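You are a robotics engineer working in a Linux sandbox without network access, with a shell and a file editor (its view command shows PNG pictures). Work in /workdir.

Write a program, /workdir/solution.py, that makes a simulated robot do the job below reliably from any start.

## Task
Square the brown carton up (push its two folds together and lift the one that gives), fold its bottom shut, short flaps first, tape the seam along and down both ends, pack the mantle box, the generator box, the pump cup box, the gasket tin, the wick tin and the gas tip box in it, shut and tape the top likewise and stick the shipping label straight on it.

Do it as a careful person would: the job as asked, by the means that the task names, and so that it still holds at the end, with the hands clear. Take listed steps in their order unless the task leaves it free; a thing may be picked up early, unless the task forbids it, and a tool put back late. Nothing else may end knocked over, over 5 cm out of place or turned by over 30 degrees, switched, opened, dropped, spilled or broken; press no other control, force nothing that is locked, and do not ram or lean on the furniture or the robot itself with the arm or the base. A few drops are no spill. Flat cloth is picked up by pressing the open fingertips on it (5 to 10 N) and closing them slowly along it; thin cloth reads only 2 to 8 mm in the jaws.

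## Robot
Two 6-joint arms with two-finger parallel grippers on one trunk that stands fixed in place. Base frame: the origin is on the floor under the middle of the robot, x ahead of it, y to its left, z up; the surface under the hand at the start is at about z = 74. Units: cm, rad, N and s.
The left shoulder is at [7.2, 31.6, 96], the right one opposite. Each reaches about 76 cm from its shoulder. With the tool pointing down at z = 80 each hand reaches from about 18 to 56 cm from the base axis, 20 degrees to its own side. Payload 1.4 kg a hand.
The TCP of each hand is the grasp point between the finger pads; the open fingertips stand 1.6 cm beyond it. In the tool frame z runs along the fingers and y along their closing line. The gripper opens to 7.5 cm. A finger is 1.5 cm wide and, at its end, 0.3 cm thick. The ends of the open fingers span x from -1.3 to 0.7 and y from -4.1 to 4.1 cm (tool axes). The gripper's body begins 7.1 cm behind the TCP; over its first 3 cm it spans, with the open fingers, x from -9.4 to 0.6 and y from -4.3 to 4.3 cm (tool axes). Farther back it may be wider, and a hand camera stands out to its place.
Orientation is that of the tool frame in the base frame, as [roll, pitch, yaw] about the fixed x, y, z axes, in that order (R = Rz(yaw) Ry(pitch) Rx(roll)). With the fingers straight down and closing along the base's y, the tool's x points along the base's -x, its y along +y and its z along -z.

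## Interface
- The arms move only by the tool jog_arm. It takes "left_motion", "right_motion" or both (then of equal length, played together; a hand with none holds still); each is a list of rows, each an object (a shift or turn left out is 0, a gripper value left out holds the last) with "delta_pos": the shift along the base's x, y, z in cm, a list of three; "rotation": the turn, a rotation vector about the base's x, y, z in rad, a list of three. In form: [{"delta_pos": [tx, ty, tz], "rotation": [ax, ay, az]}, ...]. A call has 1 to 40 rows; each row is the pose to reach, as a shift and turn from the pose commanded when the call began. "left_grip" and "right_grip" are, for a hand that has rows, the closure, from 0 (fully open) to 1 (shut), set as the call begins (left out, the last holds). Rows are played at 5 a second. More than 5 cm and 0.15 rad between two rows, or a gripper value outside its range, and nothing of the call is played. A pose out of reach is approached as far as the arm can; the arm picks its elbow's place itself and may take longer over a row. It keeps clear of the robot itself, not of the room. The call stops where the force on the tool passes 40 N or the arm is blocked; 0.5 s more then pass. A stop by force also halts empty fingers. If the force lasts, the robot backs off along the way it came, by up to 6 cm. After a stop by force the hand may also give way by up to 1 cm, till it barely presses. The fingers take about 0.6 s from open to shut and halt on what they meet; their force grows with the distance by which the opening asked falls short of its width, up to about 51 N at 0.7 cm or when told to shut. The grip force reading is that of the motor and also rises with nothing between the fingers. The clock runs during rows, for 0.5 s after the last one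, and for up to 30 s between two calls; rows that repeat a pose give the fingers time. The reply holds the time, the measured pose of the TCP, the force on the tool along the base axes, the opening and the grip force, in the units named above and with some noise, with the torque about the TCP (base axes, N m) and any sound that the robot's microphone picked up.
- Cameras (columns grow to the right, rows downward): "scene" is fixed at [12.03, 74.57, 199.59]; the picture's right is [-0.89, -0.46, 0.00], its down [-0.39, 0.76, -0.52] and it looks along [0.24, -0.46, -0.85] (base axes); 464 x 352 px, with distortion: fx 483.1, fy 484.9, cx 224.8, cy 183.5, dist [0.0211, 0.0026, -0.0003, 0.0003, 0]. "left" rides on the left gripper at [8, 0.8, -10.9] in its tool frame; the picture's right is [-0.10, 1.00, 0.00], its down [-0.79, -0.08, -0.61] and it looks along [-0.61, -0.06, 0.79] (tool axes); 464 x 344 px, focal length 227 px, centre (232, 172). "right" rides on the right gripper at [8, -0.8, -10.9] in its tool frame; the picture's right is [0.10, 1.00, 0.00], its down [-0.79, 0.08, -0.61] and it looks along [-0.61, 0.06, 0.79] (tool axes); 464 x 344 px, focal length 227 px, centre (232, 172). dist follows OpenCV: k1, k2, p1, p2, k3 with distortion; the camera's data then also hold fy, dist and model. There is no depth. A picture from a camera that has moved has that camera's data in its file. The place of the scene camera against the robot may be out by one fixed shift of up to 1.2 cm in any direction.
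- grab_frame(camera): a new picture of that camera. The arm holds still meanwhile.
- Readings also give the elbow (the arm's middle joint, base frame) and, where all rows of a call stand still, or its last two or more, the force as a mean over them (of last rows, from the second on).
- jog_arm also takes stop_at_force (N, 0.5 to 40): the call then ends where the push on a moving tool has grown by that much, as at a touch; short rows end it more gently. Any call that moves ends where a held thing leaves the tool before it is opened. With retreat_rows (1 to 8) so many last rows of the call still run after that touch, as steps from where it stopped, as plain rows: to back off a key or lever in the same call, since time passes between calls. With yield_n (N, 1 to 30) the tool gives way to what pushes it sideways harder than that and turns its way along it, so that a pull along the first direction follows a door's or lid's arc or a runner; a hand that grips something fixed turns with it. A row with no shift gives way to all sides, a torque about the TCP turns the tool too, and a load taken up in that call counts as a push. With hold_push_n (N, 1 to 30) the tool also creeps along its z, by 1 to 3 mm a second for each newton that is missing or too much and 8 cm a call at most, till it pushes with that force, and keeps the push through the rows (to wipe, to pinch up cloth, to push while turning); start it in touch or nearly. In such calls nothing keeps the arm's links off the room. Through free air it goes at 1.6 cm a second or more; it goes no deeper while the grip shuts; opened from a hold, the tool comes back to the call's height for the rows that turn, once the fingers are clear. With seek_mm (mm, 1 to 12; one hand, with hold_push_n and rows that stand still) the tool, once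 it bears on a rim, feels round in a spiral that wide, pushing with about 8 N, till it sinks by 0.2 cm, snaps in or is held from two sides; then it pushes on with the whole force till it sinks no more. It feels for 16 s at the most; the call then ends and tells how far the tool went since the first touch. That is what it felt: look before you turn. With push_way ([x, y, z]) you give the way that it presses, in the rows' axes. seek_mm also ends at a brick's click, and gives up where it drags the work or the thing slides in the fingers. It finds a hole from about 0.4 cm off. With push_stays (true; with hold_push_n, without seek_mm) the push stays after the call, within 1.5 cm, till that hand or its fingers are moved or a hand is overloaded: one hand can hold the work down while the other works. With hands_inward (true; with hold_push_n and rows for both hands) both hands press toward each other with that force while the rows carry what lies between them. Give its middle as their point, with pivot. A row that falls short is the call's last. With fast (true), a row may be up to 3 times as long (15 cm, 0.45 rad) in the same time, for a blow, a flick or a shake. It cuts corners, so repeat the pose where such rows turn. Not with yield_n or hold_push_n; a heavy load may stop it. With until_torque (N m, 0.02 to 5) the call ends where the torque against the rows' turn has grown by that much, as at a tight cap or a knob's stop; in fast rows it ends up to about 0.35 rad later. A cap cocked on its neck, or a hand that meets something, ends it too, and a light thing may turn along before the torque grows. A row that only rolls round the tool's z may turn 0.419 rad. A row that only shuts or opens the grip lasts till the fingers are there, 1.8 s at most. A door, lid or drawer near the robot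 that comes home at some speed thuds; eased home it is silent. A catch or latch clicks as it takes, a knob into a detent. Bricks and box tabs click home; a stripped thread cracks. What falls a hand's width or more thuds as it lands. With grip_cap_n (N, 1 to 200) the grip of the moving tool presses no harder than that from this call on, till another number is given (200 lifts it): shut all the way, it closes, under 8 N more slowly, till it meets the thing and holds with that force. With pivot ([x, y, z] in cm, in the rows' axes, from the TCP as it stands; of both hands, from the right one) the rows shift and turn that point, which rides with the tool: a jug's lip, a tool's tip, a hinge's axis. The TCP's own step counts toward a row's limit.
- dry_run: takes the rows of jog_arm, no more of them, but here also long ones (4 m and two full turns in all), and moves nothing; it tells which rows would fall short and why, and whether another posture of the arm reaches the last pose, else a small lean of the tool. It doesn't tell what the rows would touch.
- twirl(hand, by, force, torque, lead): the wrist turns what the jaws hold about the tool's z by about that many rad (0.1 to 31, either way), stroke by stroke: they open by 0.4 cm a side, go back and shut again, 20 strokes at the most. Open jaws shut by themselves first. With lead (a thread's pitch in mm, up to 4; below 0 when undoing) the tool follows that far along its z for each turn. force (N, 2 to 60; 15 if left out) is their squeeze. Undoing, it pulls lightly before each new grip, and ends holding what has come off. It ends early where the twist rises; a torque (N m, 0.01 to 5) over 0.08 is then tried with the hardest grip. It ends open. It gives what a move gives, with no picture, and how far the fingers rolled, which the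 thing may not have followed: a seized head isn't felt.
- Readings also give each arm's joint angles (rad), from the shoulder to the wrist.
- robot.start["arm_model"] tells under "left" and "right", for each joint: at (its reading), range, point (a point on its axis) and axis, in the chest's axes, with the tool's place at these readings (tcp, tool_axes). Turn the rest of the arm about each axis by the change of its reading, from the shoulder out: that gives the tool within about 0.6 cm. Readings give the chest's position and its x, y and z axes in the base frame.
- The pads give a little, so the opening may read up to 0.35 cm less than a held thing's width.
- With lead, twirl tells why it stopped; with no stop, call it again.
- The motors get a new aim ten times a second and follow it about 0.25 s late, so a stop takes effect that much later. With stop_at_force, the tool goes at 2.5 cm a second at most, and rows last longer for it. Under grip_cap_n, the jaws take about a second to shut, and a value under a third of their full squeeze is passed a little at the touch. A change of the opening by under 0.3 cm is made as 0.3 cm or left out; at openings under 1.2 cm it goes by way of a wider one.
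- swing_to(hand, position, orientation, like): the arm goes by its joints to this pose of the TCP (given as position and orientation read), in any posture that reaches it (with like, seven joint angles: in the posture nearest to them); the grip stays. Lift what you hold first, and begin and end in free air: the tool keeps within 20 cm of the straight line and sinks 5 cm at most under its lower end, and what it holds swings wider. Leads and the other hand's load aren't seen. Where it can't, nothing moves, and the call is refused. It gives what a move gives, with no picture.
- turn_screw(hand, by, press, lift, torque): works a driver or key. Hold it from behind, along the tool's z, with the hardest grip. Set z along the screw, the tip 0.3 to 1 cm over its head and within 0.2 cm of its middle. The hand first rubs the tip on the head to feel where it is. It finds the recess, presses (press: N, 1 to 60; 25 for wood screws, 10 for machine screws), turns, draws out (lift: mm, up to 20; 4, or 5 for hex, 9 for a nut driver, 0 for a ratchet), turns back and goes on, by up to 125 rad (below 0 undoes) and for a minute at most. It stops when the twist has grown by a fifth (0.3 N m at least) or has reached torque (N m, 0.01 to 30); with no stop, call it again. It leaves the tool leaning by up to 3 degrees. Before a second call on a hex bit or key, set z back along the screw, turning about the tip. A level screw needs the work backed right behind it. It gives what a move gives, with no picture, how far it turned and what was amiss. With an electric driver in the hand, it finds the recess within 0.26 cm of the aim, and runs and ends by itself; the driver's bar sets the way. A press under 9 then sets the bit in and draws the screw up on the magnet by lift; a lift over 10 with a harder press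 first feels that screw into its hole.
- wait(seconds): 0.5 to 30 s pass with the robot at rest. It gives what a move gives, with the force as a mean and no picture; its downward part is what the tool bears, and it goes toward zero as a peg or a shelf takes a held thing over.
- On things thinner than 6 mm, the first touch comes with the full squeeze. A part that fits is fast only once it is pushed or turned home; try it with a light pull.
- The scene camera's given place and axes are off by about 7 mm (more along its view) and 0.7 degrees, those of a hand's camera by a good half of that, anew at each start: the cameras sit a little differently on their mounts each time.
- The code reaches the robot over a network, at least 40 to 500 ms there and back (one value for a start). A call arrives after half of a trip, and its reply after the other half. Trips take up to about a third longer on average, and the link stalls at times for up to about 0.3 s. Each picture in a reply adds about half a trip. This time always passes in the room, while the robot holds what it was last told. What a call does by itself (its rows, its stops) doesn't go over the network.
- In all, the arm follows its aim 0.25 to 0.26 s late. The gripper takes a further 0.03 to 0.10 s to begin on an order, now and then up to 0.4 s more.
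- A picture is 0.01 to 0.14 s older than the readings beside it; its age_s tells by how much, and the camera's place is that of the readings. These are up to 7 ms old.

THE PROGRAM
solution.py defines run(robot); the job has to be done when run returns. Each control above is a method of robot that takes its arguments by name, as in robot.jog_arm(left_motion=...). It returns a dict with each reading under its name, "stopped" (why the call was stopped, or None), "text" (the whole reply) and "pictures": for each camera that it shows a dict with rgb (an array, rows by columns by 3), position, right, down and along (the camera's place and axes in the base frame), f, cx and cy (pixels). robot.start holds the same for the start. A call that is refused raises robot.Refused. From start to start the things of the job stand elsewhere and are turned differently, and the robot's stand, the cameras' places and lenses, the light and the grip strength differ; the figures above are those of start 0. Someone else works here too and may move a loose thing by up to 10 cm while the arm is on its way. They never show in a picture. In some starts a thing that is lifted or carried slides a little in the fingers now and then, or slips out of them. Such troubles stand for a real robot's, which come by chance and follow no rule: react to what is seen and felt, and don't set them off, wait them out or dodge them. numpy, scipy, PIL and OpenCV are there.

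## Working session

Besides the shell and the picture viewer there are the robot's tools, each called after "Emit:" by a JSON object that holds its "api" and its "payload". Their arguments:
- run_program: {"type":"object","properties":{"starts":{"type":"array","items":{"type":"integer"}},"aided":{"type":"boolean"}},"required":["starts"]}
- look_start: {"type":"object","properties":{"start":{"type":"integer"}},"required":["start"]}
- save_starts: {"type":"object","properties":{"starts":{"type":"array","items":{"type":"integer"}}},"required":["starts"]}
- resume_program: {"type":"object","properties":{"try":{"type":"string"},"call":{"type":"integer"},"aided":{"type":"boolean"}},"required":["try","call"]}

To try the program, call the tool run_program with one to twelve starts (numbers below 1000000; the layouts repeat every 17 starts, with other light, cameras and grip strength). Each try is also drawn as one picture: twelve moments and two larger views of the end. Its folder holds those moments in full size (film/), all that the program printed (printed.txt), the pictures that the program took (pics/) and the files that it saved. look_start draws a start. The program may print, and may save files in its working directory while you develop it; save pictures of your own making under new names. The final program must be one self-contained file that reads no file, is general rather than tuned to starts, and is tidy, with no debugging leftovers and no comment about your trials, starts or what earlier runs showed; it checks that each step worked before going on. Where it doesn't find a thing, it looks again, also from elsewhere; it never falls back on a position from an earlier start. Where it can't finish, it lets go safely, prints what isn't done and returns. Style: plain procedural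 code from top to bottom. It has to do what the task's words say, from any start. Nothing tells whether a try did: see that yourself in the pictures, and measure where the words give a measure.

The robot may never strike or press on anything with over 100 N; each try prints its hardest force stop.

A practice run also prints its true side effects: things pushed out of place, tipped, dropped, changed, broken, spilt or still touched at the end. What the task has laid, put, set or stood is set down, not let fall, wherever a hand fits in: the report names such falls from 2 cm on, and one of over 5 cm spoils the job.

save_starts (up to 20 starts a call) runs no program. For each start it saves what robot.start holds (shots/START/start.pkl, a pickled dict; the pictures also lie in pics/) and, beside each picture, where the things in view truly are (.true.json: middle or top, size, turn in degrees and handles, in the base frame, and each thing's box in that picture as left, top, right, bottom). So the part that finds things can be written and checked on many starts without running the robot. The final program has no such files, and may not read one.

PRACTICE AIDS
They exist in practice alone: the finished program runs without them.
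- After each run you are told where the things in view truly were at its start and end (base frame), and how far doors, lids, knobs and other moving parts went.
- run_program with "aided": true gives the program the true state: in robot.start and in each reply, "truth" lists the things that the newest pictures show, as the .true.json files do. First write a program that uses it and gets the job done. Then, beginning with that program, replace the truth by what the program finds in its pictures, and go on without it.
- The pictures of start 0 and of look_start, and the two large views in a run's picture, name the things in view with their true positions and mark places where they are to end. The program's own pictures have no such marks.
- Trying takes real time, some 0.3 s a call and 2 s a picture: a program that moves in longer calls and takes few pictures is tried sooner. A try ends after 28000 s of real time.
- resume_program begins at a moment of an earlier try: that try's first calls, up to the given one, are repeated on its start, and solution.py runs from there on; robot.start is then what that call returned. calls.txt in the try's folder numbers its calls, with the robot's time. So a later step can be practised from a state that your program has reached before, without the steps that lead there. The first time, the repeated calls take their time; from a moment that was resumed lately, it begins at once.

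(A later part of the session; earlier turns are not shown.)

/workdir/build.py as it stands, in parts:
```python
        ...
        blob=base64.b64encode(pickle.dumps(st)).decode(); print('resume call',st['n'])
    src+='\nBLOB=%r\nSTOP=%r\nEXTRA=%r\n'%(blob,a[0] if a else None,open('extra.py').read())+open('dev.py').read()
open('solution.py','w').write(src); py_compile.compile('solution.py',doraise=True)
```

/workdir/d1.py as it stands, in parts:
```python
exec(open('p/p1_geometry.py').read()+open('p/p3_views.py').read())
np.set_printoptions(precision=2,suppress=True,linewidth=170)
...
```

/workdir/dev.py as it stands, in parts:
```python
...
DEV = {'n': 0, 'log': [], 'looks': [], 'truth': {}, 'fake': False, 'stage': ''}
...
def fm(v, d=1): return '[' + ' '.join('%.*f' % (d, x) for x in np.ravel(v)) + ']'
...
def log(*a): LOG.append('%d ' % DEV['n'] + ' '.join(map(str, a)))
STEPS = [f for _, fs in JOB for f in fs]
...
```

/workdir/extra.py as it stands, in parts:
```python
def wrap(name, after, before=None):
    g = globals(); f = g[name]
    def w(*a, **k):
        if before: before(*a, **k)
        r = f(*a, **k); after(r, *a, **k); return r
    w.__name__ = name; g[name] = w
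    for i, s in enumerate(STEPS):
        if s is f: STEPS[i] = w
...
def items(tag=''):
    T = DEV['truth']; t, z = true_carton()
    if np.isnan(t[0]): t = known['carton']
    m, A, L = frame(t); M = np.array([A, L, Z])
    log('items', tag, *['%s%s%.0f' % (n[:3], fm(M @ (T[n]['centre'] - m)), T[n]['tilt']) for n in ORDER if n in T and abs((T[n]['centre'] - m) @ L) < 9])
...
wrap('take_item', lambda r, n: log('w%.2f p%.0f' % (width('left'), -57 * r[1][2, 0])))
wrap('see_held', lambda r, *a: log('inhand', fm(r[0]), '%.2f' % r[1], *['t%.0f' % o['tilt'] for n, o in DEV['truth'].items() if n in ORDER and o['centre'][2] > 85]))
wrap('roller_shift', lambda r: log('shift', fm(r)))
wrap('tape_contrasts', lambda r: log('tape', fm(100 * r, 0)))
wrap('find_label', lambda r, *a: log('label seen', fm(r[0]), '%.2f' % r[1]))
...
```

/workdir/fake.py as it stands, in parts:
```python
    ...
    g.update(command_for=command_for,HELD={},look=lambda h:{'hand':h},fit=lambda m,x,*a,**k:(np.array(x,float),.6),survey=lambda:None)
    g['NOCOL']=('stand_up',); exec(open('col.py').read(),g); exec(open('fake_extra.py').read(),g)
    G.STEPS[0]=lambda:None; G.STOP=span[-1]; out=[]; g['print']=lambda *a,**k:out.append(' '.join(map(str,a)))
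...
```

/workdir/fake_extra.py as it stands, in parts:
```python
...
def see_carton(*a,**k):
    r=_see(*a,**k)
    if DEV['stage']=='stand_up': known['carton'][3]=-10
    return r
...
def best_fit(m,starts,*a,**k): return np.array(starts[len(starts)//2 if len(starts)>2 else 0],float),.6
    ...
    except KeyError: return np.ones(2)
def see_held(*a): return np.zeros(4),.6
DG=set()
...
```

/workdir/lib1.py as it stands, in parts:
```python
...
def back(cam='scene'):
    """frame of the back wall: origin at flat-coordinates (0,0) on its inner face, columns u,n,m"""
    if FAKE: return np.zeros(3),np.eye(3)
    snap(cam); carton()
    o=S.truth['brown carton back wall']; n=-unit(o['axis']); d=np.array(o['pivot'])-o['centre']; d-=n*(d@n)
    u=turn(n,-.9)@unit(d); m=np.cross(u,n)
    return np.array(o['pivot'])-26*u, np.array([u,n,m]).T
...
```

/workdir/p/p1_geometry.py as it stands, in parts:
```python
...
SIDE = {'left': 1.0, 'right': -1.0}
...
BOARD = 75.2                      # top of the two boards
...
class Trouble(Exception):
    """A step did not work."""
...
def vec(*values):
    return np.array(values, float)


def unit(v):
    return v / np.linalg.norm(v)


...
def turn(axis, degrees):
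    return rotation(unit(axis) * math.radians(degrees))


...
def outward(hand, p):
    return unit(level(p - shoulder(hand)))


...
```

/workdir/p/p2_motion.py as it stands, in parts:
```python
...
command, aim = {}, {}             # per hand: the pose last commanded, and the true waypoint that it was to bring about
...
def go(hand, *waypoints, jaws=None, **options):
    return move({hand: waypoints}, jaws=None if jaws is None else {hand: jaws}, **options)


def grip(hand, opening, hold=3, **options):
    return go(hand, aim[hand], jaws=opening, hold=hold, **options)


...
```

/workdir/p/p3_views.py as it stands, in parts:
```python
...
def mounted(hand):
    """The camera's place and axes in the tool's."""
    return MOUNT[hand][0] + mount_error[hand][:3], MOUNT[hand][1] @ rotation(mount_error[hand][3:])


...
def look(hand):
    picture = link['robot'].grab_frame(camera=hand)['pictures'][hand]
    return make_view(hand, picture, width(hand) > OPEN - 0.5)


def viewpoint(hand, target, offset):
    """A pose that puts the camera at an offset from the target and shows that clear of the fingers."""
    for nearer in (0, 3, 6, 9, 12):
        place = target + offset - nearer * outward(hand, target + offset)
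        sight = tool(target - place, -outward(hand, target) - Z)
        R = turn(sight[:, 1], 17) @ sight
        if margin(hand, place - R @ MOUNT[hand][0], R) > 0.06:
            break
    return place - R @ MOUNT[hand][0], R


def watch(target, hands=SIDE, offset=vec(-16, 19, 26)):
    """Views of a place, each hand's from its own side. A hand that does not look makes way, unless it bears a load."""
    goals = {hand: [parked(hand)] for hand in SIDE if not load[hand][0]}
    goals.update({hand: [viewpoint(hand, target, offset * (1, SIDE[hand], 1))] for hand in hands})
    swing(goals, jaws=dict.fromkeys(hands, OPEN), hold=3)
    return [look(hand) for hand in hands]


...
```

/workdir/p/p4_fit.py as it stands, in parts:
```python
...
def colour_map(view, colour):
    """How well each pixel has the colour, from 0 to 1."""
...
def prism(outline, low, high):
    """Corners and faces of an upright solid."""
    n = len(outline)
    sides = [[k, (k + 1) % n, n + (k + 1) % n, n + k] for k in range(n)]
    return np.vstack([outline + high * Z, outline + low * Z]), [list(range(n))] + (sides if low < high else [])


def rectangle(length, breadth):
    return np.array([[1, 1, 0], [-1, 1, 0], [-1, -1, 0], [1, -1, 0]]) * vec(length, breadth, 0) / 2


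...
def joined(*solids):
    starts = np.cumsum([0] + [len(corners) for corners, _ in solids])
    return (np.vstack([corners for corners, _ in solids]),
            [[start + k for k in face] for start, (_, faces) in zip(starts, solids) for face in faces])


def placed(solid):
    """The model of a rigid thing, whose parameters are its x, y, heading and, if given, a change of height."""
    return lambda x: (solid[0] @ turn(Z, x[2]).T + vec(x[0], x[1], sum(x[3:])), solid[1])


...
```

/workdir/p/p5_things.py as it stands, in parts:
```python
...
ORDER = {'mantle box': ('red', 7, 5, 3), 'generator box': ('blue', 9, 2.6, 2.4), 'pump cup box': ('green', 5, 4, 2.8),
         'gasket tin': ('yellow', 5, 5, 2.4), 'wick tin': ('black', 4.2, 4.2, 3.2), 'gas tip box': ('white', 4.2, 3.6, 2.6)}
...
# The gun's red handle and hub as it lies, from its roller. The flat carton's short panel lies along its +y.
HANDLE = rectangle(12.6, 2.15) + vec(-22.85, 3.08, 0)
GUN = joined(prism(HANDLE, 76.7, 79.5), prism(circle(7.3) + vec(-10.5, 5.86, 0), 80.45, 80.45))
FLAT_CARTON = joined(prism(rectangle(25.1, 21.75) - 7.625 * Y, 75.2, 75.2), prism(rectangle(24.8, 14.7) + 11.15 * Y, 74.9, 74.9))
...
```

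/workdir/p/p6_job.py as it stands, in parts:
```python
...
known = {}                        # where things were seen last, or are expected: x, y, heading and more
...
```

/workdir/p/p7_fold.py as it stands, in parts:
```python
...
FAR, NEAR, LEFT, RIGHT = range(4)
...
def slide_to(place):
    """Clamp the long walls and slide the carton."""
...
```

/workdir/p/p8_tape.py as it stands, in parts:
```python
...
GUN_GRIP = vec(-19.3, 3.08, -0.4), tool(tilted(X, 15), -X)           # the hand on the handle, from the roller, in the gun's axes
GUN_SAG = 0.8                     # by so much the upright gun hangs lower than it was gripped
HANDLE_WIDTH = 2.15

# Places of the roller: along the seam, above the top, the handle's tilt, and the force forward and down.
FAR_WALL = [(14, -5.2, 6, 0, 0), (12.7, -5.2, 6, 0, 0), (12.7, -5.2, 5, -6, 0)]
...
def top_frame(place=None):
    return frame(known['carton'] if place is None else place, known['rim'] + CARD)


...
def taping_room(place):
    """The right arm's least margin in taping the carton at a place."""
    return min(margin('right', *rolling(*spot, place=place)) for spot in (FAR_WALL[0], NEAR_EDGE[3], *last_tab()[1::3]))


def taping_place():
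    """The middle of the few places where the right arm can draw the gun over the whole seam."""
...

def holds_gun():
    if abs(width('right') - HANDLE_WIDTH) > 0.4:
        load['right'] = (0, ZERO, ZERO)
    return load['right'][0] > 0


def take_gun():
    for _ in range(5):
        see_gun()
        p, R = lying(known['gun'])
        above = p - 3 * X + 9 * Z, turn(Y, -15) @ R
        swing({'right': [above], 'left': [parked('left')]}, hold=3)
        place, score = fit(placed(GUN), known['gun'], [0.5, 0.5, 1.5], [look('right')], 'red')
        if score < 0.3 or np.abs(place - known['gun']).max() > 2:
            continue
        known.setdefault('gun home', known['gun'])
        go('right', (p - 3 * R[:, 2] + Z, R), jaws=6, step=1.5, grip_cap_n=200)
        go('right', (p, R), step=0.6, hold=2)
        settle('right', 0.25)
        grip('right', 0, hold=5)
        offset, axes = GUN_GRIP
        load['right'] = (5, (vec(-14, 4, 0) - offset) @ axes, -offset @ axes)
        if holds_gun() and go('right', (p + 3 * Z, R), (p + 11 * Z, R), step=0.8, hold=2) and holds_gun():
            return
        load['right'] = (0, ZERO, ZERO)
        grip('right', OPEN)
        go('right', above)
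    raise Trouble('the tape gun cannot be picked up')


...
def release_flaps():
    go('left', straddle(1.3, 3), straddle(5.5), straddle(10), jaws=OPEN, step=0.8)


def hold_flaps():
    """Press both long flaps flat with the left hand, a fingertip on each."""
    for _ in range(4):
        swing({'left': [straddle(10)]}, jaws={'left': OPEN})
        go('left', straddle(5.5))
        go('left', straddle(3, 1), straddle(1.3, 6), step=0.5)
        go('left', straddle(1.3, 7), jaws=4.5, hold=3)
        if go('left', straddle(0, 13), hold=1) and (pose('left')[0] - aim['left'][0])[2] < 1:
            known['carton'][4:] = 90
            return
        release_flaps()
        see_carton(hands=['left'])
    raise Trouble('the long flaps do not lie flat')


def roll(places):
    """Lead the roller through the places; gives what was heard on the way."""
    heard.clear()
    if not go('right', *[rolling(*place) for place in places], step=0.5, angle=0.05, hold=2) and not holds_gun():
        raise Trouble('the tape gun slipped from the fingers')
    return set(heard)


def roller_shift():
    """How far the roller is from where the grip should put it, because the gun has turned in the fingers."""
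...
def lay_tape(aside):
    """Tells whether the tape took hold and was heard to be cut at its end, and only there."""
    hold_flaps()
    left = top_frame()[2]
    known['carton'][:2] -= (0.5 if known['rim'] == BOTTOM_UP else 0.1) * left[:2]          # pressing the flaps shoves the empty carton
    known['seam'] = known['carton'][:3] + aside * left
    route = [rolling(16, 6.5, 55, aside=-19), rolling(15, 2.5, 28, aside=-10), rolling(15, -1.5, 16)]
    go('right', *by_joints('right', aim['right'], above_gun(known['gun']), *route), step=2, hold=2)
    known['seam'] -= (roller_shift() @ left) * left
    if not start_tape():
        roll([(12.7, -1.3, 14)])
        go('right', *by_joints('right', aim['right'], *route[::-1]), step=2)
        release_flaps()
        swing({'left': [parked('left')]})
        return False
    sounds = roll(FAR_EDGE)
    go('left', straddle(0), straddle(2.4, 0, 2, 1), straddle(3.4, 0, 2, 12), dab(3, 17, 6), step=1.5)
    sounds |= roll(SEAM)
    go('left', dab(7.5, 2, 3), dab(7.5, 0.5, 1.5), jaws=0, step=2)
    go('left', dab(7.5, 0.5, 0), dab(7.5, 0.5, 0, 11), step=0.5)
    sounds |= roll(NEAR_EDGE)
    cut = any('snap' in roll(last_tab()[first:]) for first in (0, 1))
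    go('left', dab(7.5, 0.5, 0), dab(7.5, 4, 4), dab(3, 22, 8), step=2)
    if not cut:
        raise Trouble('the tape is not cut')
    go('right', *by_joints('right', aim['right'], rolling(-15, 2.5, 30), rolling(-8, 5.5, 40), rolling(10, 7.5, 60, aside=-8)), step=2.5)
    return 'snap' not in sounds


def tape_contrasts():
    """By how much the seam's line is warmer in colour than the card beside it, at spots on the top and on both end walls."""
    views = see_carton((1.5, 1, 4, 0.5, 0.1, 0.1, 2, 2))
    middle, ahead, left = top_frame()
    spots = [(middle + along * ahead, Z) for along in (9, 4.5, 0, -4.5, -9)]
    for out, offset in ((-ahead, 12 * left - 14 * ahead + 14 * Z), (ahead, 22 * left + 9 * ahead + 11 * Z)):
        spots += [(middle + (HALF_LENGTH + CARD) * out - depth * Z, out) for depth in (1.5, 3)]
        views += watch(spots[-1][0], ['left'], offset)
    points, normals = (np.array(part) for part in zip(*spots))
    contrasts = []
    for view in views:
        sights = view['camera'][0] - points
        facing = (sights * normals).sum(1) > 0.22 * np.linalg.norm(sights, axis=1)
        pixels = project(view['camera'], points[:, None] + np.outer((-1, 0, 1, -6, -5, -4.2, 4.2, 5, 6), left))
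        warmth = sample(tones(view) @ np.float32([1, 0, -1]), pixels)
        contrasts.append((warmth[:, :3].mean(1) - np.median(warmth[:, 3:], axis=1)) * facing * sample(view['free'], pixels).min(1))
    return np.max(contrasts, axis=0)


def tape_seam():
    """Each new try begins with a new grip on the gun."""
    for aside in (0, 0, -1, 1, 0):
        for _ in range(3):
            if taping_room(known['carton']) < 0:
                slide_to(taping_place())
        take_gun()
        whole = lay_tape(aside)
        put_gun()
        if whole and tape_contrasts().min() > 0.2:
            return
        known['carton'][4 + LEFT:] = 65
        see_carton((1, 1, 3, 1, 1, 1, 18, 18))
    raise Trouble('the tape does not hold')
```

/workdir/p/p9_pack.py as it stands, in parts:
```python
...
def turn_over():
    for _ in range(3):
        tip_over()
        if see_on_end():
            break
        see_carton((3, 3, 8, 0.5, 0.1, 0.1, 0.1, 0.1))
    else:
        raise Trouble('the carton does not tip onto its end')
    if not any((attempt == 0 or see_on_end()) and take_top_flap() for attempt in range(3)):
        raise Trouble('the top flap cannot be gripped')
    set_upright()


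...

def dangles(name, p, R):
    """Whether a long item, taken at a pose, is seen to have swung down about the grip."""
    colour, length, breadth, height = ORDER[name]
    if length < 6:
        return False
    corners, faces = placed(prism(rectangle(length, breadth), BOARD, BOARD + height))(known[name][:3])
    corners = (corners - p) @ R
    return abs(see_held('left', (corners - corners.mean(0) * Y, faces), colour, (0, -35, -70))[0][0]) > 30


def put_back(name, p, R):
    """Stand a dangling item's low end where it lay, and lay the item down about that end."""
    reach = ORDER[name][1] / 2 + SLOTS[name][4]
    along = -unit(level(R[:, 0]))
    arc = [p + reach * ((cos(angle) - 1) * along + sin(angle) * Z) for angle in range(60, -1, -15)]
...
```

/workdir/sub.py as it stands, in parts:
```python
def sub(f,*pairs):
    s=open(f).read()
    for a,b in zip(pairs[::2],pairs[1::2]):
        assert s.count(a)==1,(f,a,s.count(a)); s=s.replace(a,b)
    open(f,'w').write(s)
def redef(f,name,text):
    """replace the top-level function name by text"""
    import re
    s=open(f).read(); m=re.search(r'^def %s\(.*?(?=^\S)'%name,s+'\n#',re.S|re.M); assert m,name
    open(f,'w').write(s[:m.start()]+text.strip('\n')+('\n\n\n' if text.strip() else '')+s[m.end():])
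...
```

View /workdir/t0.png

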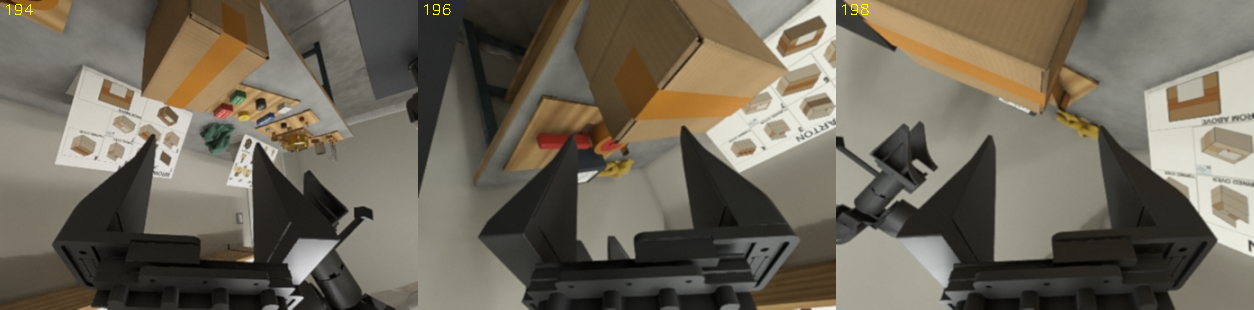

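```bash
cd /workdir; python3 - <<'P'
from sub import *
T='p/p8_tape.py'
redef(T,'roller_shift','')
sub(T,"def holds_gun():",'''def handle_breadth():
    """How broad the held handle looks at its tail, which comes nearer to the camera as the gun droops in the fingers."""
    red = colour_map(look('right'), 'red')[4:40]
    return max(1, np.median(sum((np.cumprod(half > 0.1, axis=1) * half).sum(1) for half in (red[:, 237::-1], red[:, 238:]))))


def holds_gun():''',
"""        grip('right', 0, hold=5)
        offset, axes = GUN_GRIP
""","""        grip('right', 0, hold=5)
        known['handle'] = handle_breadth()
        offset, axes = GUN_GRIP
""",
"    known['seam'] -= (roller_shift() @ left) * left\n","    known['seam'] -= np.clip(DROOP * math.log(handle_breadth() / known['handle']), -1, 4) * left\n",
"HANDLE_WIDTH = 2.15\n","HANDLE_WIDTH = 2.15\nDROOP = 16                        # the roller's sideways shift, over the relative growth of the handle in the picture\n",
"""    if not cut:
        raise Trouble('the tape is not cut')
""","",
"return 'snap' not in sounds","return cut and 'snap' not in sounds",
"for out, offset in ((-ahead, 12 * left - 14 * ahead + 14 * Z), (ahead, 22 * left + 9 * ahead + 11 * Z)):",
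"for out, offset, back in ((-ahead, 12 * left - 14 * ahead + 14 * Z, 1), (ahead, 22 * left + 9 * ahead + 11 * Z, -0.6)):",
"['left'], offset)\n    points","['left'], offset, back)\n    points",
"""        for _ in range(3):
            if taping_room(known['carton']) < 0:
                slide_to(taping_place())
""","""        for _ in range(4):
            if taping_room(known['carton']) < 0.01:
                (draw_to if abs(known['carton'][0] - taping_place()[0]) > 1.3 else slide_to)(taping_place())
""",
"def roll(places):",'''def draw_to(place):
    """Slide the carton along its length by the pressed flaps."""
    hold_flaps()
    ahead = top_frame()[1]
    shift = (place[0] - known['carton'][0]) * ahead
    p, R, force = aim['left']
    go('left', (p, R, force + 4 * unit(shift)), (p + shift, R, force + 4 * unit(shift)), (p + shift, R, force), step=0.4, hold=2)
    known['carton'][:2] += shift[:2]
    release_flaps()
    see_shut()


def see_shut():
    """Look at the carton when its long flaps may be taped down or may have sprung back."""
    known['carton'][4 + LEFT:] = 65
    see_carton((1, 1, 3, 1, 1, 1, 18, 18))


def roll(places):''',
"""        known['carton'][4 + LEFT:] = 65
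        see_carton((1, 1, 3, 1, 1, 1, 18, 18))
    raise""","""        see_shut()
    raise""")
V='p/p3_views.py'
sub(V,"def viewpoint(hand, target, offset):","def viewpoint(hand, target, offset, back=1):",
'shows that clear of the fingers."""','shows that clear of the fingers.\n\n    The camera sits on the hand\'s side toward the robot, or with back below 0 on its far side.\n    """',
"-outward(hand, target) - Z)","-back * outward(hand, target) - Z)",
"offset=vec(-16, 19, 26)):","offset=vec(-16, 19, 26), back=1):","offset * (1, SIDE[hand], 1))]","offset * (1, SIDE[hand], 1), back)]")
sub('p/p5_things.py',"HANDLE = rectangle(12.6, 2.15) + vec(-22.85, 3.08, 0)\nGUN = joined(prism(HANDLE, 76.7, 79.5),","GUN = joined(prism(rectangle(12.6, 2.15) + vec(-22.85, 3.08, 0), 76.7, 79.5),")
redef('p/p5_things.py','see_held','')
redef('p/p9_pack.py','dangles','''
def dangles(name, p, R):
    """Whether a long item, taken at a pose, is seen to have swung down about the grip."""
    colour, length, breadth, height = ORDER[name]
    if length < 6:
        return False
    corners, faces = placed(prism(rectangle(length, breadth), BOARD, BOARD + height))(known[name][:3])
    corners = (corners - p) @ R
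    corners -= corners.mean(0) * Y
    view = dict(look('left'), camera=mounted('left'))
    swung = best_fit(lambda x: (corners @ turn(Y, x[0]).T + x[1:], faces), [(angle, 0, 0, 0) for angle in (0, -35, -70)],
                     [12, 0.3, 0.15, 0.35], [view], colour)[0][0]
    return abs(swung) > 30
''')
s=open('extra.py').read(); a=s.index("wrap('see_held'"); b=s.index("wrap('tape_contrasts'")
s=s[:a]+"""wrap('best_fit', lambda r, m, st, *a: len(st[0]) == 4 and st[0][1] == 0 and log('inhand', fm(r[0]), '%.2f' % r[1], *['t%.0f' % o['tilt'] for n, o in DEV['truth'].items() if n in ORDER and o['centre'][2] > 85]))
wrap('handle_breadth', lambda r: log('breadth %.1f %.1f' % (r, 16 * math.log(r / known.get('handle', r)))))
wrap('draw_to', lambda r, *a: None, lambda *a: log('> draw'))
"""+s[b:]; open('extra.py','w').write(s)
sub('fake_extra.py',"def see_held(*a): return np.zeros(4),.6","def handle_breadth(): return 90")
P
cp extra.py v/extra_base.py; cat >> extra.py <<'P'
def tape_seam():
    draw_to(known['carton'][:3] + (2.5, 0, 0)); draw_to(taping_place()); _ts()
_ts = [f for f in STEPS if f.__name__ == 'tape_seam'][0]
STEPS[:] = [tape_seam if f.__name__ == 'tape_seam' else f for f in STEPS]
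P
python3 build.py runs/138_start14 fold_flaps tape_seam
```

```text
resume call 148
```

Emit:
{"api": "resume_program", "payload": {"try": "runs/138_start14", "call": 148, "aided": true}}

```text
start 14: the program ran to its end; ended at 787 s after 167 calls; force stops 0; side effects: or gun is still touched; or carton back bottom is still touched; or carton front bottom is still touched; picture: runs/139_start14/film.png
truly, at the start (base frame, cm): mantle box middle [47.7, 54.4, 76.7], turned -23.0 degrees; brown carton inside top [41.0, 11.0, 81.8], turned -95.0 degrees; generator box middle [40.4, 34.1, 76.4], turned -23.0 degrees; pump cup box middle [57.5, 50.6, 76.6], turned -19.0 degrees; gasket tin middle [43.4, 44.8, 76.4], turned -23.0 degrees; wick tin middle [53.7, 40.8, 76.8], turned -19.0 degrees; gas tip box middle [50.7, 30.2, 76.5], turned -18.0 degrees; shipping label middle [49.1, -43.0, 82.7], turned -91.0 degrees; brown carton back bottom flap middle [35.3, -3.6, 75.1], turned to 0.0 degrees (shut 90.0, open 0.0); brown carton front bottom flap middle [36.6, 11.4, 74.2], turned to 0.0 degrees (shut 90.0, open 0.0); brown carton left bottom flap middle [37.3, 14.8, 74.8], turned to 0.0 degrees (shut 90.0, open 0.0); brown carton back wall middle [44.1, -4.4, 75.1], turned to 178.0 degrees (shut 90.0, open 0.0); brown carton left wall middle [45.8, 14.1, 74.8], turned to 2.0 degrees (shut 90.0, open 0.0); brown carton back top flap middle [53.0, -5.1, 75.1], turned to 0.0 degrees (shut 90.0, open 0.0); brown carton front top flap middle [54.3, 9.8, 74.2], turned to 0.0 degrees (shut 90.0, open 0.0); brown carton left top flap middle [54.2, 13.3, 74.8], turned to 0.0 degrees (shut 90.0, open 0.0)
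truly, at the end (base frame, cm): brown carton middle [39.1, 1.2, 86.6], turned -163.0 degrees; mantle box middle [47.7, 54.4, 76.7], turned -23.0 degrees; brown carton inside top [41.3, -6.2, 91.1], turned -163.0 degrees; generator box middle [40.4, 34.1, 76.4], turned -23.0 degrees; pump cup box middle [57.5, 50.6, 76.6], turned -19.0 degrees; gasket tin middle [43.4, 44.8, 76.4], turned -23.0 degrees; wick tin middle [53.7, 40.8, 76.8], turned -19.0 degrees; gas tip box middle [50.7, 30.2, 76.5], turned -18.0 degrees; shipping label middle [49.1, -43.0, 82.7], turned -91.0 degrees; brown carton front bottom flap middle [40.2, -2.5, 91.7], turned to 90.3 degrees (shut 90.0, open 0.0); brown carton right bottom flap middle [34.0, -8.4, 91.3], turned to 90.0 degrees (shut 90.0, open 0.0); brown carton back bottom flap middle [42.0, -10.0, 91.7], turned to 90.3 degrees (shut 90.0, open 0.0); red tape gun middle [55.8, -2.7, 106.4], turned 19.0 degrees; brown carton left bottom flap middle [48.1, -4.1, 91.3], turned to 90.0 degrees (shut 90.0, open 0.0); brown carton right wall middle [30.3, -9.4, 86.6], turned to 88.4 degrees (shut 90.0, open 0.0); brown carton left wall middle [51.8, -3.1, 86.6], turned to 88.4 degrees (shut 90.0, open 0.0)
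truly, parts that move: brown carton back bottom flap turns from 90 (shut) to 0 (open) degrees: 0 at the start, -11.8 to 90.3 on the way, 90.3 at the end; brown carton front bottom flap turns from 90 (shut) to 0 (open) degrees: 0 at the start, -1.5 to 90.3 on the way, 90.3 at the end; brown carton left bottom flap turns from 90 (shut) to 0 (open) degrees: 0 at the start, 0 to 165.4 on the way, 90 at the end; brown carton back wall turns from 90 (shut) to 0 (open) degrees: 178 at the start, 45 to 178 on the way, 91.6 at the end; brown carton left wall turns from 90 (shut) to 0 (open) degrees: 2 at the start, 2 to 135 on the way, 88.4 at the end; brown carton back top flap turns from 90 (shut) to 0 (open) degrees: 0 at the start, -1.3 to 5.9 on the way, 1 at the end; brown carton front top flap turns from 90 (shut) to 0 (open) degrees: 0 at the start, -2.6 to 4.1 on the way, 0.4 at the end; brown carton left top flap turns from 90 (shut) to 0 (open) degrees: 0 at the start, -1.4 to 0 on the way, -0.9 at the end
FAILED tape_seam 315 Trouble('a pose is out of reach') move:343 < go:349 < roll:1431 < w:5 < start_tape:1438
```

```bash
cd /workdir; cut -c1-150 runs/139_start14/log.txt;  python3 an20.py runs/139_* | cut -c1-170
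```

```text
148 -- tape_seam
148 > draw
153 held 0.83
158 carton [42.2 -7.0] [13 -1 90 90 51 64] 0.30 true [42.2 -7.0] [14 -2 88 88 52 52] z86.6
158 > draw
163 held 0.76
165 !  left hand out of reach, approached as far as the arm can: row 14 (row 14: the arm would meet the other arm; short by 0.7 cm and 0.017 rad)
166 !  left hand out of reach, approached as far as the arm can: row 1 (row 1: the arm would meet the other arm; short by 0.7 cm and 0.017 rad)
167 !  left hand out of reach, approached as far as the arm can: row 1 (row 1: the arm would meet the other arm; short by 0.7 cm and 0.017 rad)
168 ! realign
171 carton [39.6 -7.3] [13 -1 90 90 53 63] 0.30 true [39.6 -7.5] [14 -2 88 88 53 53] z86.6
173 gun at [62.7 -32.6 -1.2] 0.65 [62.9 -32.6 78.1]
181 breadth 89.8 0.0
187 held 0.74
190 breadth 95.2 0.9
193 gun [12.7 -5.2 5.0]rip est [12.9 -0.4 -5.0] 5 true [12.8 0.6 -4.9] 7 side 4 skew -2/-3 F [-5 -1 -0] [39.8 -7.8] [14 -2 90 90 90 90]
194 heard rip rip
197 gun [9.0 1.1 15.0]rip est [8.6 -0.5 1.3] 14 true [8.4 0.4 1.2] 16 side 3 skew 1/-1 F [0 -1 -8] [39.8 -7.9] [14 -2 90 90 90 90]
202 gun [-2.5 1.1 44.0]rip est [-2.6 -0.6 1.6] 44 true [-2.9 0.4 1.2] 45 side 4 skew 3/0 F [-1 -1 -8] [39.8 -7.8] [14 -2 90 90 90 90]
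205 heard rip rip
206 heard rip rip snap
218 carton [41.3 -7.8] [18 -1 90 90 90 89] 0.22 true [41.2 -8.1] [17 -2 nan 90 90 90] z86.6
222 tape [84 77 74 75 80 78 57 19 23]
225 carton [41.2 -7.9] [18 -2 90 90 67 82] 0.23 true [41.2 -8.1] [17 -2 90 90 90 90] z86.6
225 > draw
230 held 0.81
232 !  left hand out of reach, approached as far as the arm can: row 15 (row 15: the arm would meet the other arm; short by 0.4 cm and 0.017 rad)
233 !  left hand out of reach, approached as far as the arm can: row 1 (row 1: the arm would meet the other arm; short by 0.8 cm and 0.017 rad)
234 !  left hand out of reach, approached as far as the arm can: row 1 (row 1: the arm would meet the other arm; short by 0.7 cm and 0.017 rad)
235 ! realign
238 carton [39.9 -7.4] [18 -2 90 90 65 84] 0.27 true [39.8 -7.2] [17 -2 90 90 90 90] z86.6
238 > slide_to [39. -6. 12.]
245 carton [38.8 -6.0] [12 -3 89 91 67 84] 0.26 true [39.1 -6.0] [12 -2 nan 90 90 90] z86.6
247 gun at [64.1 -32.8 -1.3] 0.64 [64.3 -32.9 78.1]
253 breadth 89.4 -0.1
259 held 0.89
262 breadth 88.5 -0.2
265 gun [12.7 -5.2 5.0]rip est [13.4 0.8 -4.4] 7 true [13.1 0.8 -3.9] 8 side 2 skew 1/0 F [-5 0 -1] [39.2 -5.8] [12 -2 nan 90 90 90]
266 heard rip
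269 gun [9.0 1.1 15.0]rip est [9.3 0.5 1.5] 15 true [9.0 0.6 1.1] 16 side 1 skew 1/0 F [1 -0 -9] [39.2 -5.8] [12 -2 nan 90 90 90]
274 gun [-2.5 1.1 44.0]rip est [-2.1 0.4 1.7] 45 true [-2.1 0.8 1.1] 45 side 1 skew 1/0 F [-1 -1 -8] [39.2 -5.8] [12 -2 nan 90 90 90]
277 heard rip rip
278 heard rip rip snap
290 carton [41.0 -6.0] [18 -3 90 90 90 89] 0.22 true [41.0 -6.2] [17 -2 nan 90 90 90] z86.6
294 tape [83 78 72 74 80 68 53 15 21]
297 carton [40.7 -6.0] [17 -3 90 90 70 71] 0.23 true [41.0 -6.2] [17 -2 90 90 90 90] z86.6
299 gun at [63.6 -32.6 -1.2] 0.66 [63.9 -32.7 78.1]
306 breadth 90.0 0.1
312 held 0.75
315 breadth 90.9 0.2
315 FAILED Trouble('a pose is out of reach')

139_start14m 12: aim -1.1 est -0.5 true 0.4 side 4 | 8: aim -0.9 est -0.5 true 0.4 side 3 | -3: aim -0.9 est -0.5 true 0.5 side 3
139_start14m 12: aim -0.3 est 0.3 true 0.3 side 2 | 8: aim -0.3 est 0.0 true 0.2 side 1 | -3: aim -0.4 est -0.2 true 0.2 side 1
```

```bash
cd /workdir; cp v/extra_base.py extra.py; wc -l p/*; cat p/p8_tape.py
```

```text
  209 p/p1_geometry.py
  187 p/p2_motion.py
  165 p/p3_views.py
  178 p/p4_fit.py
   80 p/p5_things.py
  203 p/p6_job.py
  224 p/p7_fold.py
  258 p/p8_tape.py
  233 p/p9_pack.py
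   70 p/pa_label.py
   49 p/pz_run.py
 1856 total


# ---------------------------------------------------------------- taping

GUN_GRIP = vec(-19.3, 3.08, -0.4), tool(tilted(X, 15), -X)           # the hand on the handle, from the roller, in the gun's axes
GUN_SAG = 0.8                     # by so much the upright gun hangs lower than it was gripped
HANDLE_WIDTH = 2.15
DROOP = 16                        # the roller's sideways shift, over the relative growth of the handle in the picture

# Places of the roller: along the seam, above the top, the handle's tilt, and the force forward and down.
FAR_WALL = [(14, -5.2, 6, 0, 0), (12.7, -5.2, 6, 0, 0), (12.7, -5.2, 5, -6, 0)]
FIRST_TAB = [(12.7, -3.3, 7.5, -6, 0), (12.7, -1.3, 14, -6, 0)]
FAR_EDGE = [(12.7, -0.5, 15, -3, 0), (11.8, 1.2, 15, -1.5, 0), (9, 1.4, 15, 0, 0), (9, 1.1, 15, 0, 9)]
SEAM = [(3, 1.1, 28, -1, 9), (-2.5, 1.1, 44, -1, 9)]
NEAR_EDGE = [(-11, 1.1, 47, -1, 7), (-11.3, 1.1, 49, 0, 0), (-13.3, 0, 50, 0, 0), (-13.9, -2.6, 50, 0, 0), (-12.55, -2.9, 50, 0, 0)]


def last_tab():
    """Down the near wall; raising the handle there brings the blade onto the tape."""
    low = -5.8 if known['rim'] == UPRIGHT else -7
    return [(-12.55, -2.9, 50, 6, 0), (-12.55, low, 50, 6, 0), (-12.55, low, 28, 6, 0), (-12.55, low, 28, 0, 0), (-16.5, low, 22, 0, 0)]


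def top_frame(place=None):
    return frame(known['carton'] if place is None else place, known['rim'] + CARD)


def lying(place, up=0):
    """The hand's waypoint on the gun as that lies on its side."""
    axes = turn(Z, place[2])
    return frame(place, GUN_MIDDLE + up)[0] + axes @ (GUN_GRIP[0] + GUN_SAG * X), axes @ GUN_GRIP[1]


def rolling(along, up, tilt, push=0, press=0, aside=0, place=None):
    """The hand's waypoint with the gun's roller over the seam. The gun may turn a little where the arm needs that."""
    middle, ahead, left = top_frame(known['seam'] if place is None else place)
    roller, nose = middle + along * ahead + aside * left + up * Z, tilted(ahead, tilt)
    options = []
    for angle in sorted(np.linspace(-6.5, np.interp(along, (0, 11), (10, 1)), 16), key=abs):
        axes = turn(Z, angle + 0.6 * aside) @ np.array([nose, cross(nose, left), -left]).T
        waypoint = roller + axes @ GUN_GRIP[0], axes @ GUN_GRIP[1], push * ahead - press * Z
        options.append((margin('right', *waypoint), waypoint))
        if options[-1][0] > 0.06:
            break
    return max(options, key=lambda option: option[0])[1]


def taping_room(place):
    """The right arm's least margin in taping the carton at a place."""
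    return min(margin('right', *rolling(*spot, place=place)) for spot in (FAR_WALL[0], NEAR_EDGE[3], *last_tab()[1::3]))


def taping_place():
    """The middle of the few places where the right arm can draw the gun over the whole seam."""
    key = 'taping place', known['rim']
    if key not in known:
        y = free_place(rectangle(25, 17), vec(42, -6, 11), 1)[1]
        places = np.array([[(x, y, angle) for angle in range(2, 21, 2)] for x in max(38, known['table edge'] + 4) + np.arange(9)])
        rooms = np.minimum(np.apply_along_axis(taping_room, 2, places), 0.06)
        worst = cv2.erode(rooms, np.ones((3, 3))) + cv2.blur(np.maximum(rooms, -0.05), (3, 5))
        known[key] = places[1:-1, 1:-1].reshape(-1, 3)[worst[1:-1, 1:-1].argmax()]
    return known[key]


def straddle(up, force=0, back=0, aside=0):
    """The left hand's fingertips on either side of the seam."""
    middle, ahead, left = top_frame()
    way = unit(ahead - 0.25 * left)
    return tipped(middle - (0.5 + back) * ahead + aside * left + up * Z, tool(tilted(way, 38 + 1.5 * up), -way), -force * Z)


def dab(along, aside, up, force=0):
    """The left hand's fingertips on the shut carton."""
    middle, ahead, left = top_frame()
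    return leaning('left', middle + along * ahead + aside * left + up * Z, tool(tilted(direction(-80), 35), -Z), -force * Z)


def see_gun():
    views = []
    for offset in (vec(-16, -6, 26), vec(-22, -14, 32), vec(-8, -14, 30)):
        middle, nose, _ = frame(known['gun'], GUN_MIDDLE)
        views += watch(middle - 16 * nose, ['right'], offset)
        place, score = find_gun(views, within(known['gun'], 14 + 6 * (len(views) - 1)))
        if score > 0.4:
            known['gun'] = place
            return
    raise Trouble('the tape gun is not to be seen')


def handle_breadth():
    """How broad the held handle looks at its tail, which comes nearer to the camera as the gun droops in the fingers."""
    red = colour_map(look('right'), 'red')[4:40]
    return max(1, np.median(sum((np.cumprod(half > 0.1, axis=1) * half).sum(1) for half in (red[:, 237::-1], red[:, 238:]))))


def holds_gun():
    if abs(width('right') - HANDLE_WIDTH) > 0.4:
        load['right'] = (0, ZERO, ZERO)
    return load['right'][0] > 0


def take_gun():
    for _ in range(5):
        see_gun()
        p, R = lying(known['gun'])
        above = p - 3 * X + 9 * Z, turn(Y, -15) @ R
        swing({'right': [above], 'left': [parked('left')]}, hold=3)
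        place, score = fit(placed(GUN), known['gun'], [0.5, 0.5, 1.5], [look('right')], 'red')
        if score < 0.3 or np.abs(place - known['gun']).max() > 2:
            continue
        known.setdefault('gun home', known['gun'])
        go('right', (p - 3 * R[:, 2] + Z, R), jaws=6, step=1.5, grip_cap_n=200)
        go('right', (p, R), step=0.6, hold=2)
        settle('right', 0.25)
        grip('right', 0, hold=5)
        known['handle'] = handle_breadth()
        offset, axes = GUN_GRIP
        load['right'] = (5, (vec(-14, 4, 0) - offset) @ axes, -offset @ axes)
        if holds_gun() and go('right', (p + 3 * Z, R), (p + 11 * Z, R), step=0.8, hold=2) and holds_gun():
            return
        load['right'] = (0, ZERO, ZERO)
        grip('right', OPEN)
        go('right', above)
    raise Trouble('the tape gun cannot be picked up')


def above_gun(place):
    p, R = lying(place, 19)
    return p - 4 * X, turn(Y, -12) @ R


def put_gun():
    home = known['gun home']
    go('right', *by_joints('right', aim['right'], above_gun(home), lying(home, 8)), step=2.5, hold=2)
    settle('right')
    go('right', lying(home, 0.3), step=0.6)
    load['right'] = (0, ZERO, ZERO)
    go('right', lying(home), hold=8)
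    grip('right', 5.3)
    p, R = lying(home)
    go('right', (p - 3 * R[:, 2] + Z, R), (p - 6 * R[:, 2] + 12 * Z, R))
    known['gun'] = home


def release_flaps():
    go('left', straddle(1.3, 3), straddle(5.5), straddle(10), jaws=OPEN, step=0.8)


def hold_flaps():
    """Press both long flaps flat with the left hand, a fingertip on each."""
    for _ in range(4):
        swing({'left': [straddle(10)]}, jaws={'left': OPEN})
        go('left', straddle(5.5))
        go('left', straddle(3, 1), straddle(1.3, 6), step=0.5)
        go('left', straddle(1.3, 7), jaws=4.5, hold=3)
        if go('left', straddle(0, 13), hold=1) and (pose('left')[0] - aim['left'][0])[2] < 1:
            known['carton'][4:] = 90
            return
        release_flaps()
        see_carton(hands=['left'])
    raise Trouble('the long flaps do not lie flat')


def draw_to(place):
    """Slide the carton along its length by the pressed flaps."""
    hold_flaps()
    ahead = top_frame()[1]
    shift = (place[0] - known['carton'][0]) * ahead
    p, R, force = aim['left']
    go('left', (p, R, force + 4 * unit(shift)), (p + shift, R, force + 4 * unit(shift)), (p + shift, R, force), step=0.4, hold=2)
    known['carton'][:2] += shift[:2]
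    release_flaps()
    see_shut()


def see_shut():
    """Look at the carton when its long flaps may be taped down or may have sprung back."""
    known['carton'][4 + LEFT:] = 65
    see_carton((1, 1, 3, 1, 1, 1, 18, 18))


def roll(places):
    """Lead the roller through the places; gives what was heard on the way."""
    heard.clear()
    if not go('right', *[rolling(*place) for place in places], step=0.5, angle=0.05, hold=2) and not holds_gun():
        raise Trouble('the tape gun slipped from the fingers')
    return set(heard)


def start_tape():
    """Roll up the far wall. Tells whether the tape was heard to run, which it does only close to the seam's line."""
    sounds = roll(FAR_WALL)
    (p, R), (middle, ahead, _) = pose('right'), top_frame(known['seam'])
    known['seam'][:2] += np.clip((p + R @ load['right'][2] - middle) @ ahead - 13, -1.2, 1.2) * ahead[:2]
    return 'rip' in sounds | roll(FIRST_TAB)


def lay_tape(aside):
    """Tells whether the tape took hold and was heard to be cut at its end, and only there."""
    hold_flaps()
    left = top_frame()[2]
    known['carton'][:2] -= (0.5 if known['rim'] == BOTTOM_UP else 0.1) * left[:2]          # pressing the flaps shoves the empty carton
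    known['seam'] = known['carton'][:3] + aside * left
    route = [rolling(16, 6.5, 55, aside=-19), rolling(15, 2.5, 28, aside=-10), rolling(15, -1.5, 16)]
    go('right', *by_joints('right', aim['right'], above_gun(known['gun']), *route), step=2, hold=2)
    known['seam'] -= np.clip(DROOP * math.log(handle_breadth() / known['handle']), -1, 4) * left
    if not start_tape():
        roll([(12.7, -1.3, 14)])
        go('right', *by_joints('right', aim['right'], *route[::-1]), step=2)
        release_flaps()
        swing({'left': [parked('left')]})
        return False
    sounds = roll(FAR_EDGE)
    go('left', straddle(0), straddle(2.4, 0, 2, 1), straddle(3.4, 0, 2, 12), dab(3, 17, 6), step=1.5)
    sounds |= roll(SEAM)
    go('left', dab(7.5, 2, 3), dab(7.5, 0.5, 1.5), jaws=0, step=2)
    go('left', dab(7.5, 0.5, 0), dab(7.5, 0.5, 0, 11), step=0.5)
    sounds |= roll(NEAR_EDGE)
    cut = any('snap' in roll(last_tab()[first:]) for first in (0, 1))
    go('left', dab(7.5, 0.5, 0), dab(7.5, 4, 4), dab(3, 22, 8), step=2)
    go('right', *by_joints('right', aim['right'], rolling(-15, 2.5, 30), rolling(-8, 5.5, 40), rolling(10, 7.5, 60, aside=-8)), step=2.5)
    return cut and 'snap' not in sounds


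def tape_contrasts():
    """By how much the seam's line is warmer in colour than the card beside it, at spots on the top and on both end walls."""
    views = see_carton((1.5, 1, 4, 0.5, 0.1, 0.1, 2, 2))
    middle, ahead, left = top_frame()
    spots = [(middle + along * ahead, Z) for along in (9, 4.5, 0, -4.5, -9)]
    for out, offset, back in ((-ahead, 12 * left - 14 * ahead + 14 * Z, 1), (ahead, 22 * left + 9 * ahead + 11 * Z, -0.6)):
        spots += [(middle + (HALF_LENGTH + CARD) * out - depth * Z, out) for depth in (1.5, 3)]
        views += watch(spots[-1][0], ['left'], offset, back)
    points, normals = (np.array(part) for part in zip(*spots))
    contrasts = []
    for view in views:
        sights = view['camera'][0] - points
        facing = (sights * normals).sum(1) > 0.22 * np.linalg.norm(sights, axis=1)
        pixels = project(view['camera'], points[:, None] + np.outer((-1, 0, 1, -6, -5, -4.2, 4.2, 5, 6), left))
        warmth = sample(tones(view) @ np.float32([1, 0, -1]), pixels)
        contrasts.append((warmth[:, :3].mean(1) - np.median(warmth[:, 3:], axis=1)) * facing * sample(view['free'], pixels).min(1))
    return np.max(contrasts, axis=0)


def tape_seam():
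    """Each new try begins with a new grip on the gun."""
    for aside in (0, 0, -1, 1, 0):
        for _ in range(4):
            if taping_room(known['carton']) < 0.01:
                (draw_to if abs(known['carton'][0] - taping_place()[0]) > 1.3 else slide_to)(taping_place())
        take_gun()
        whole = lay_tape(aside)
        put_gun()
        if whole and tape_contrasts().min() > 0.2:
            return
        see_shut()
    raise Trouble('the tape does not hold')
```

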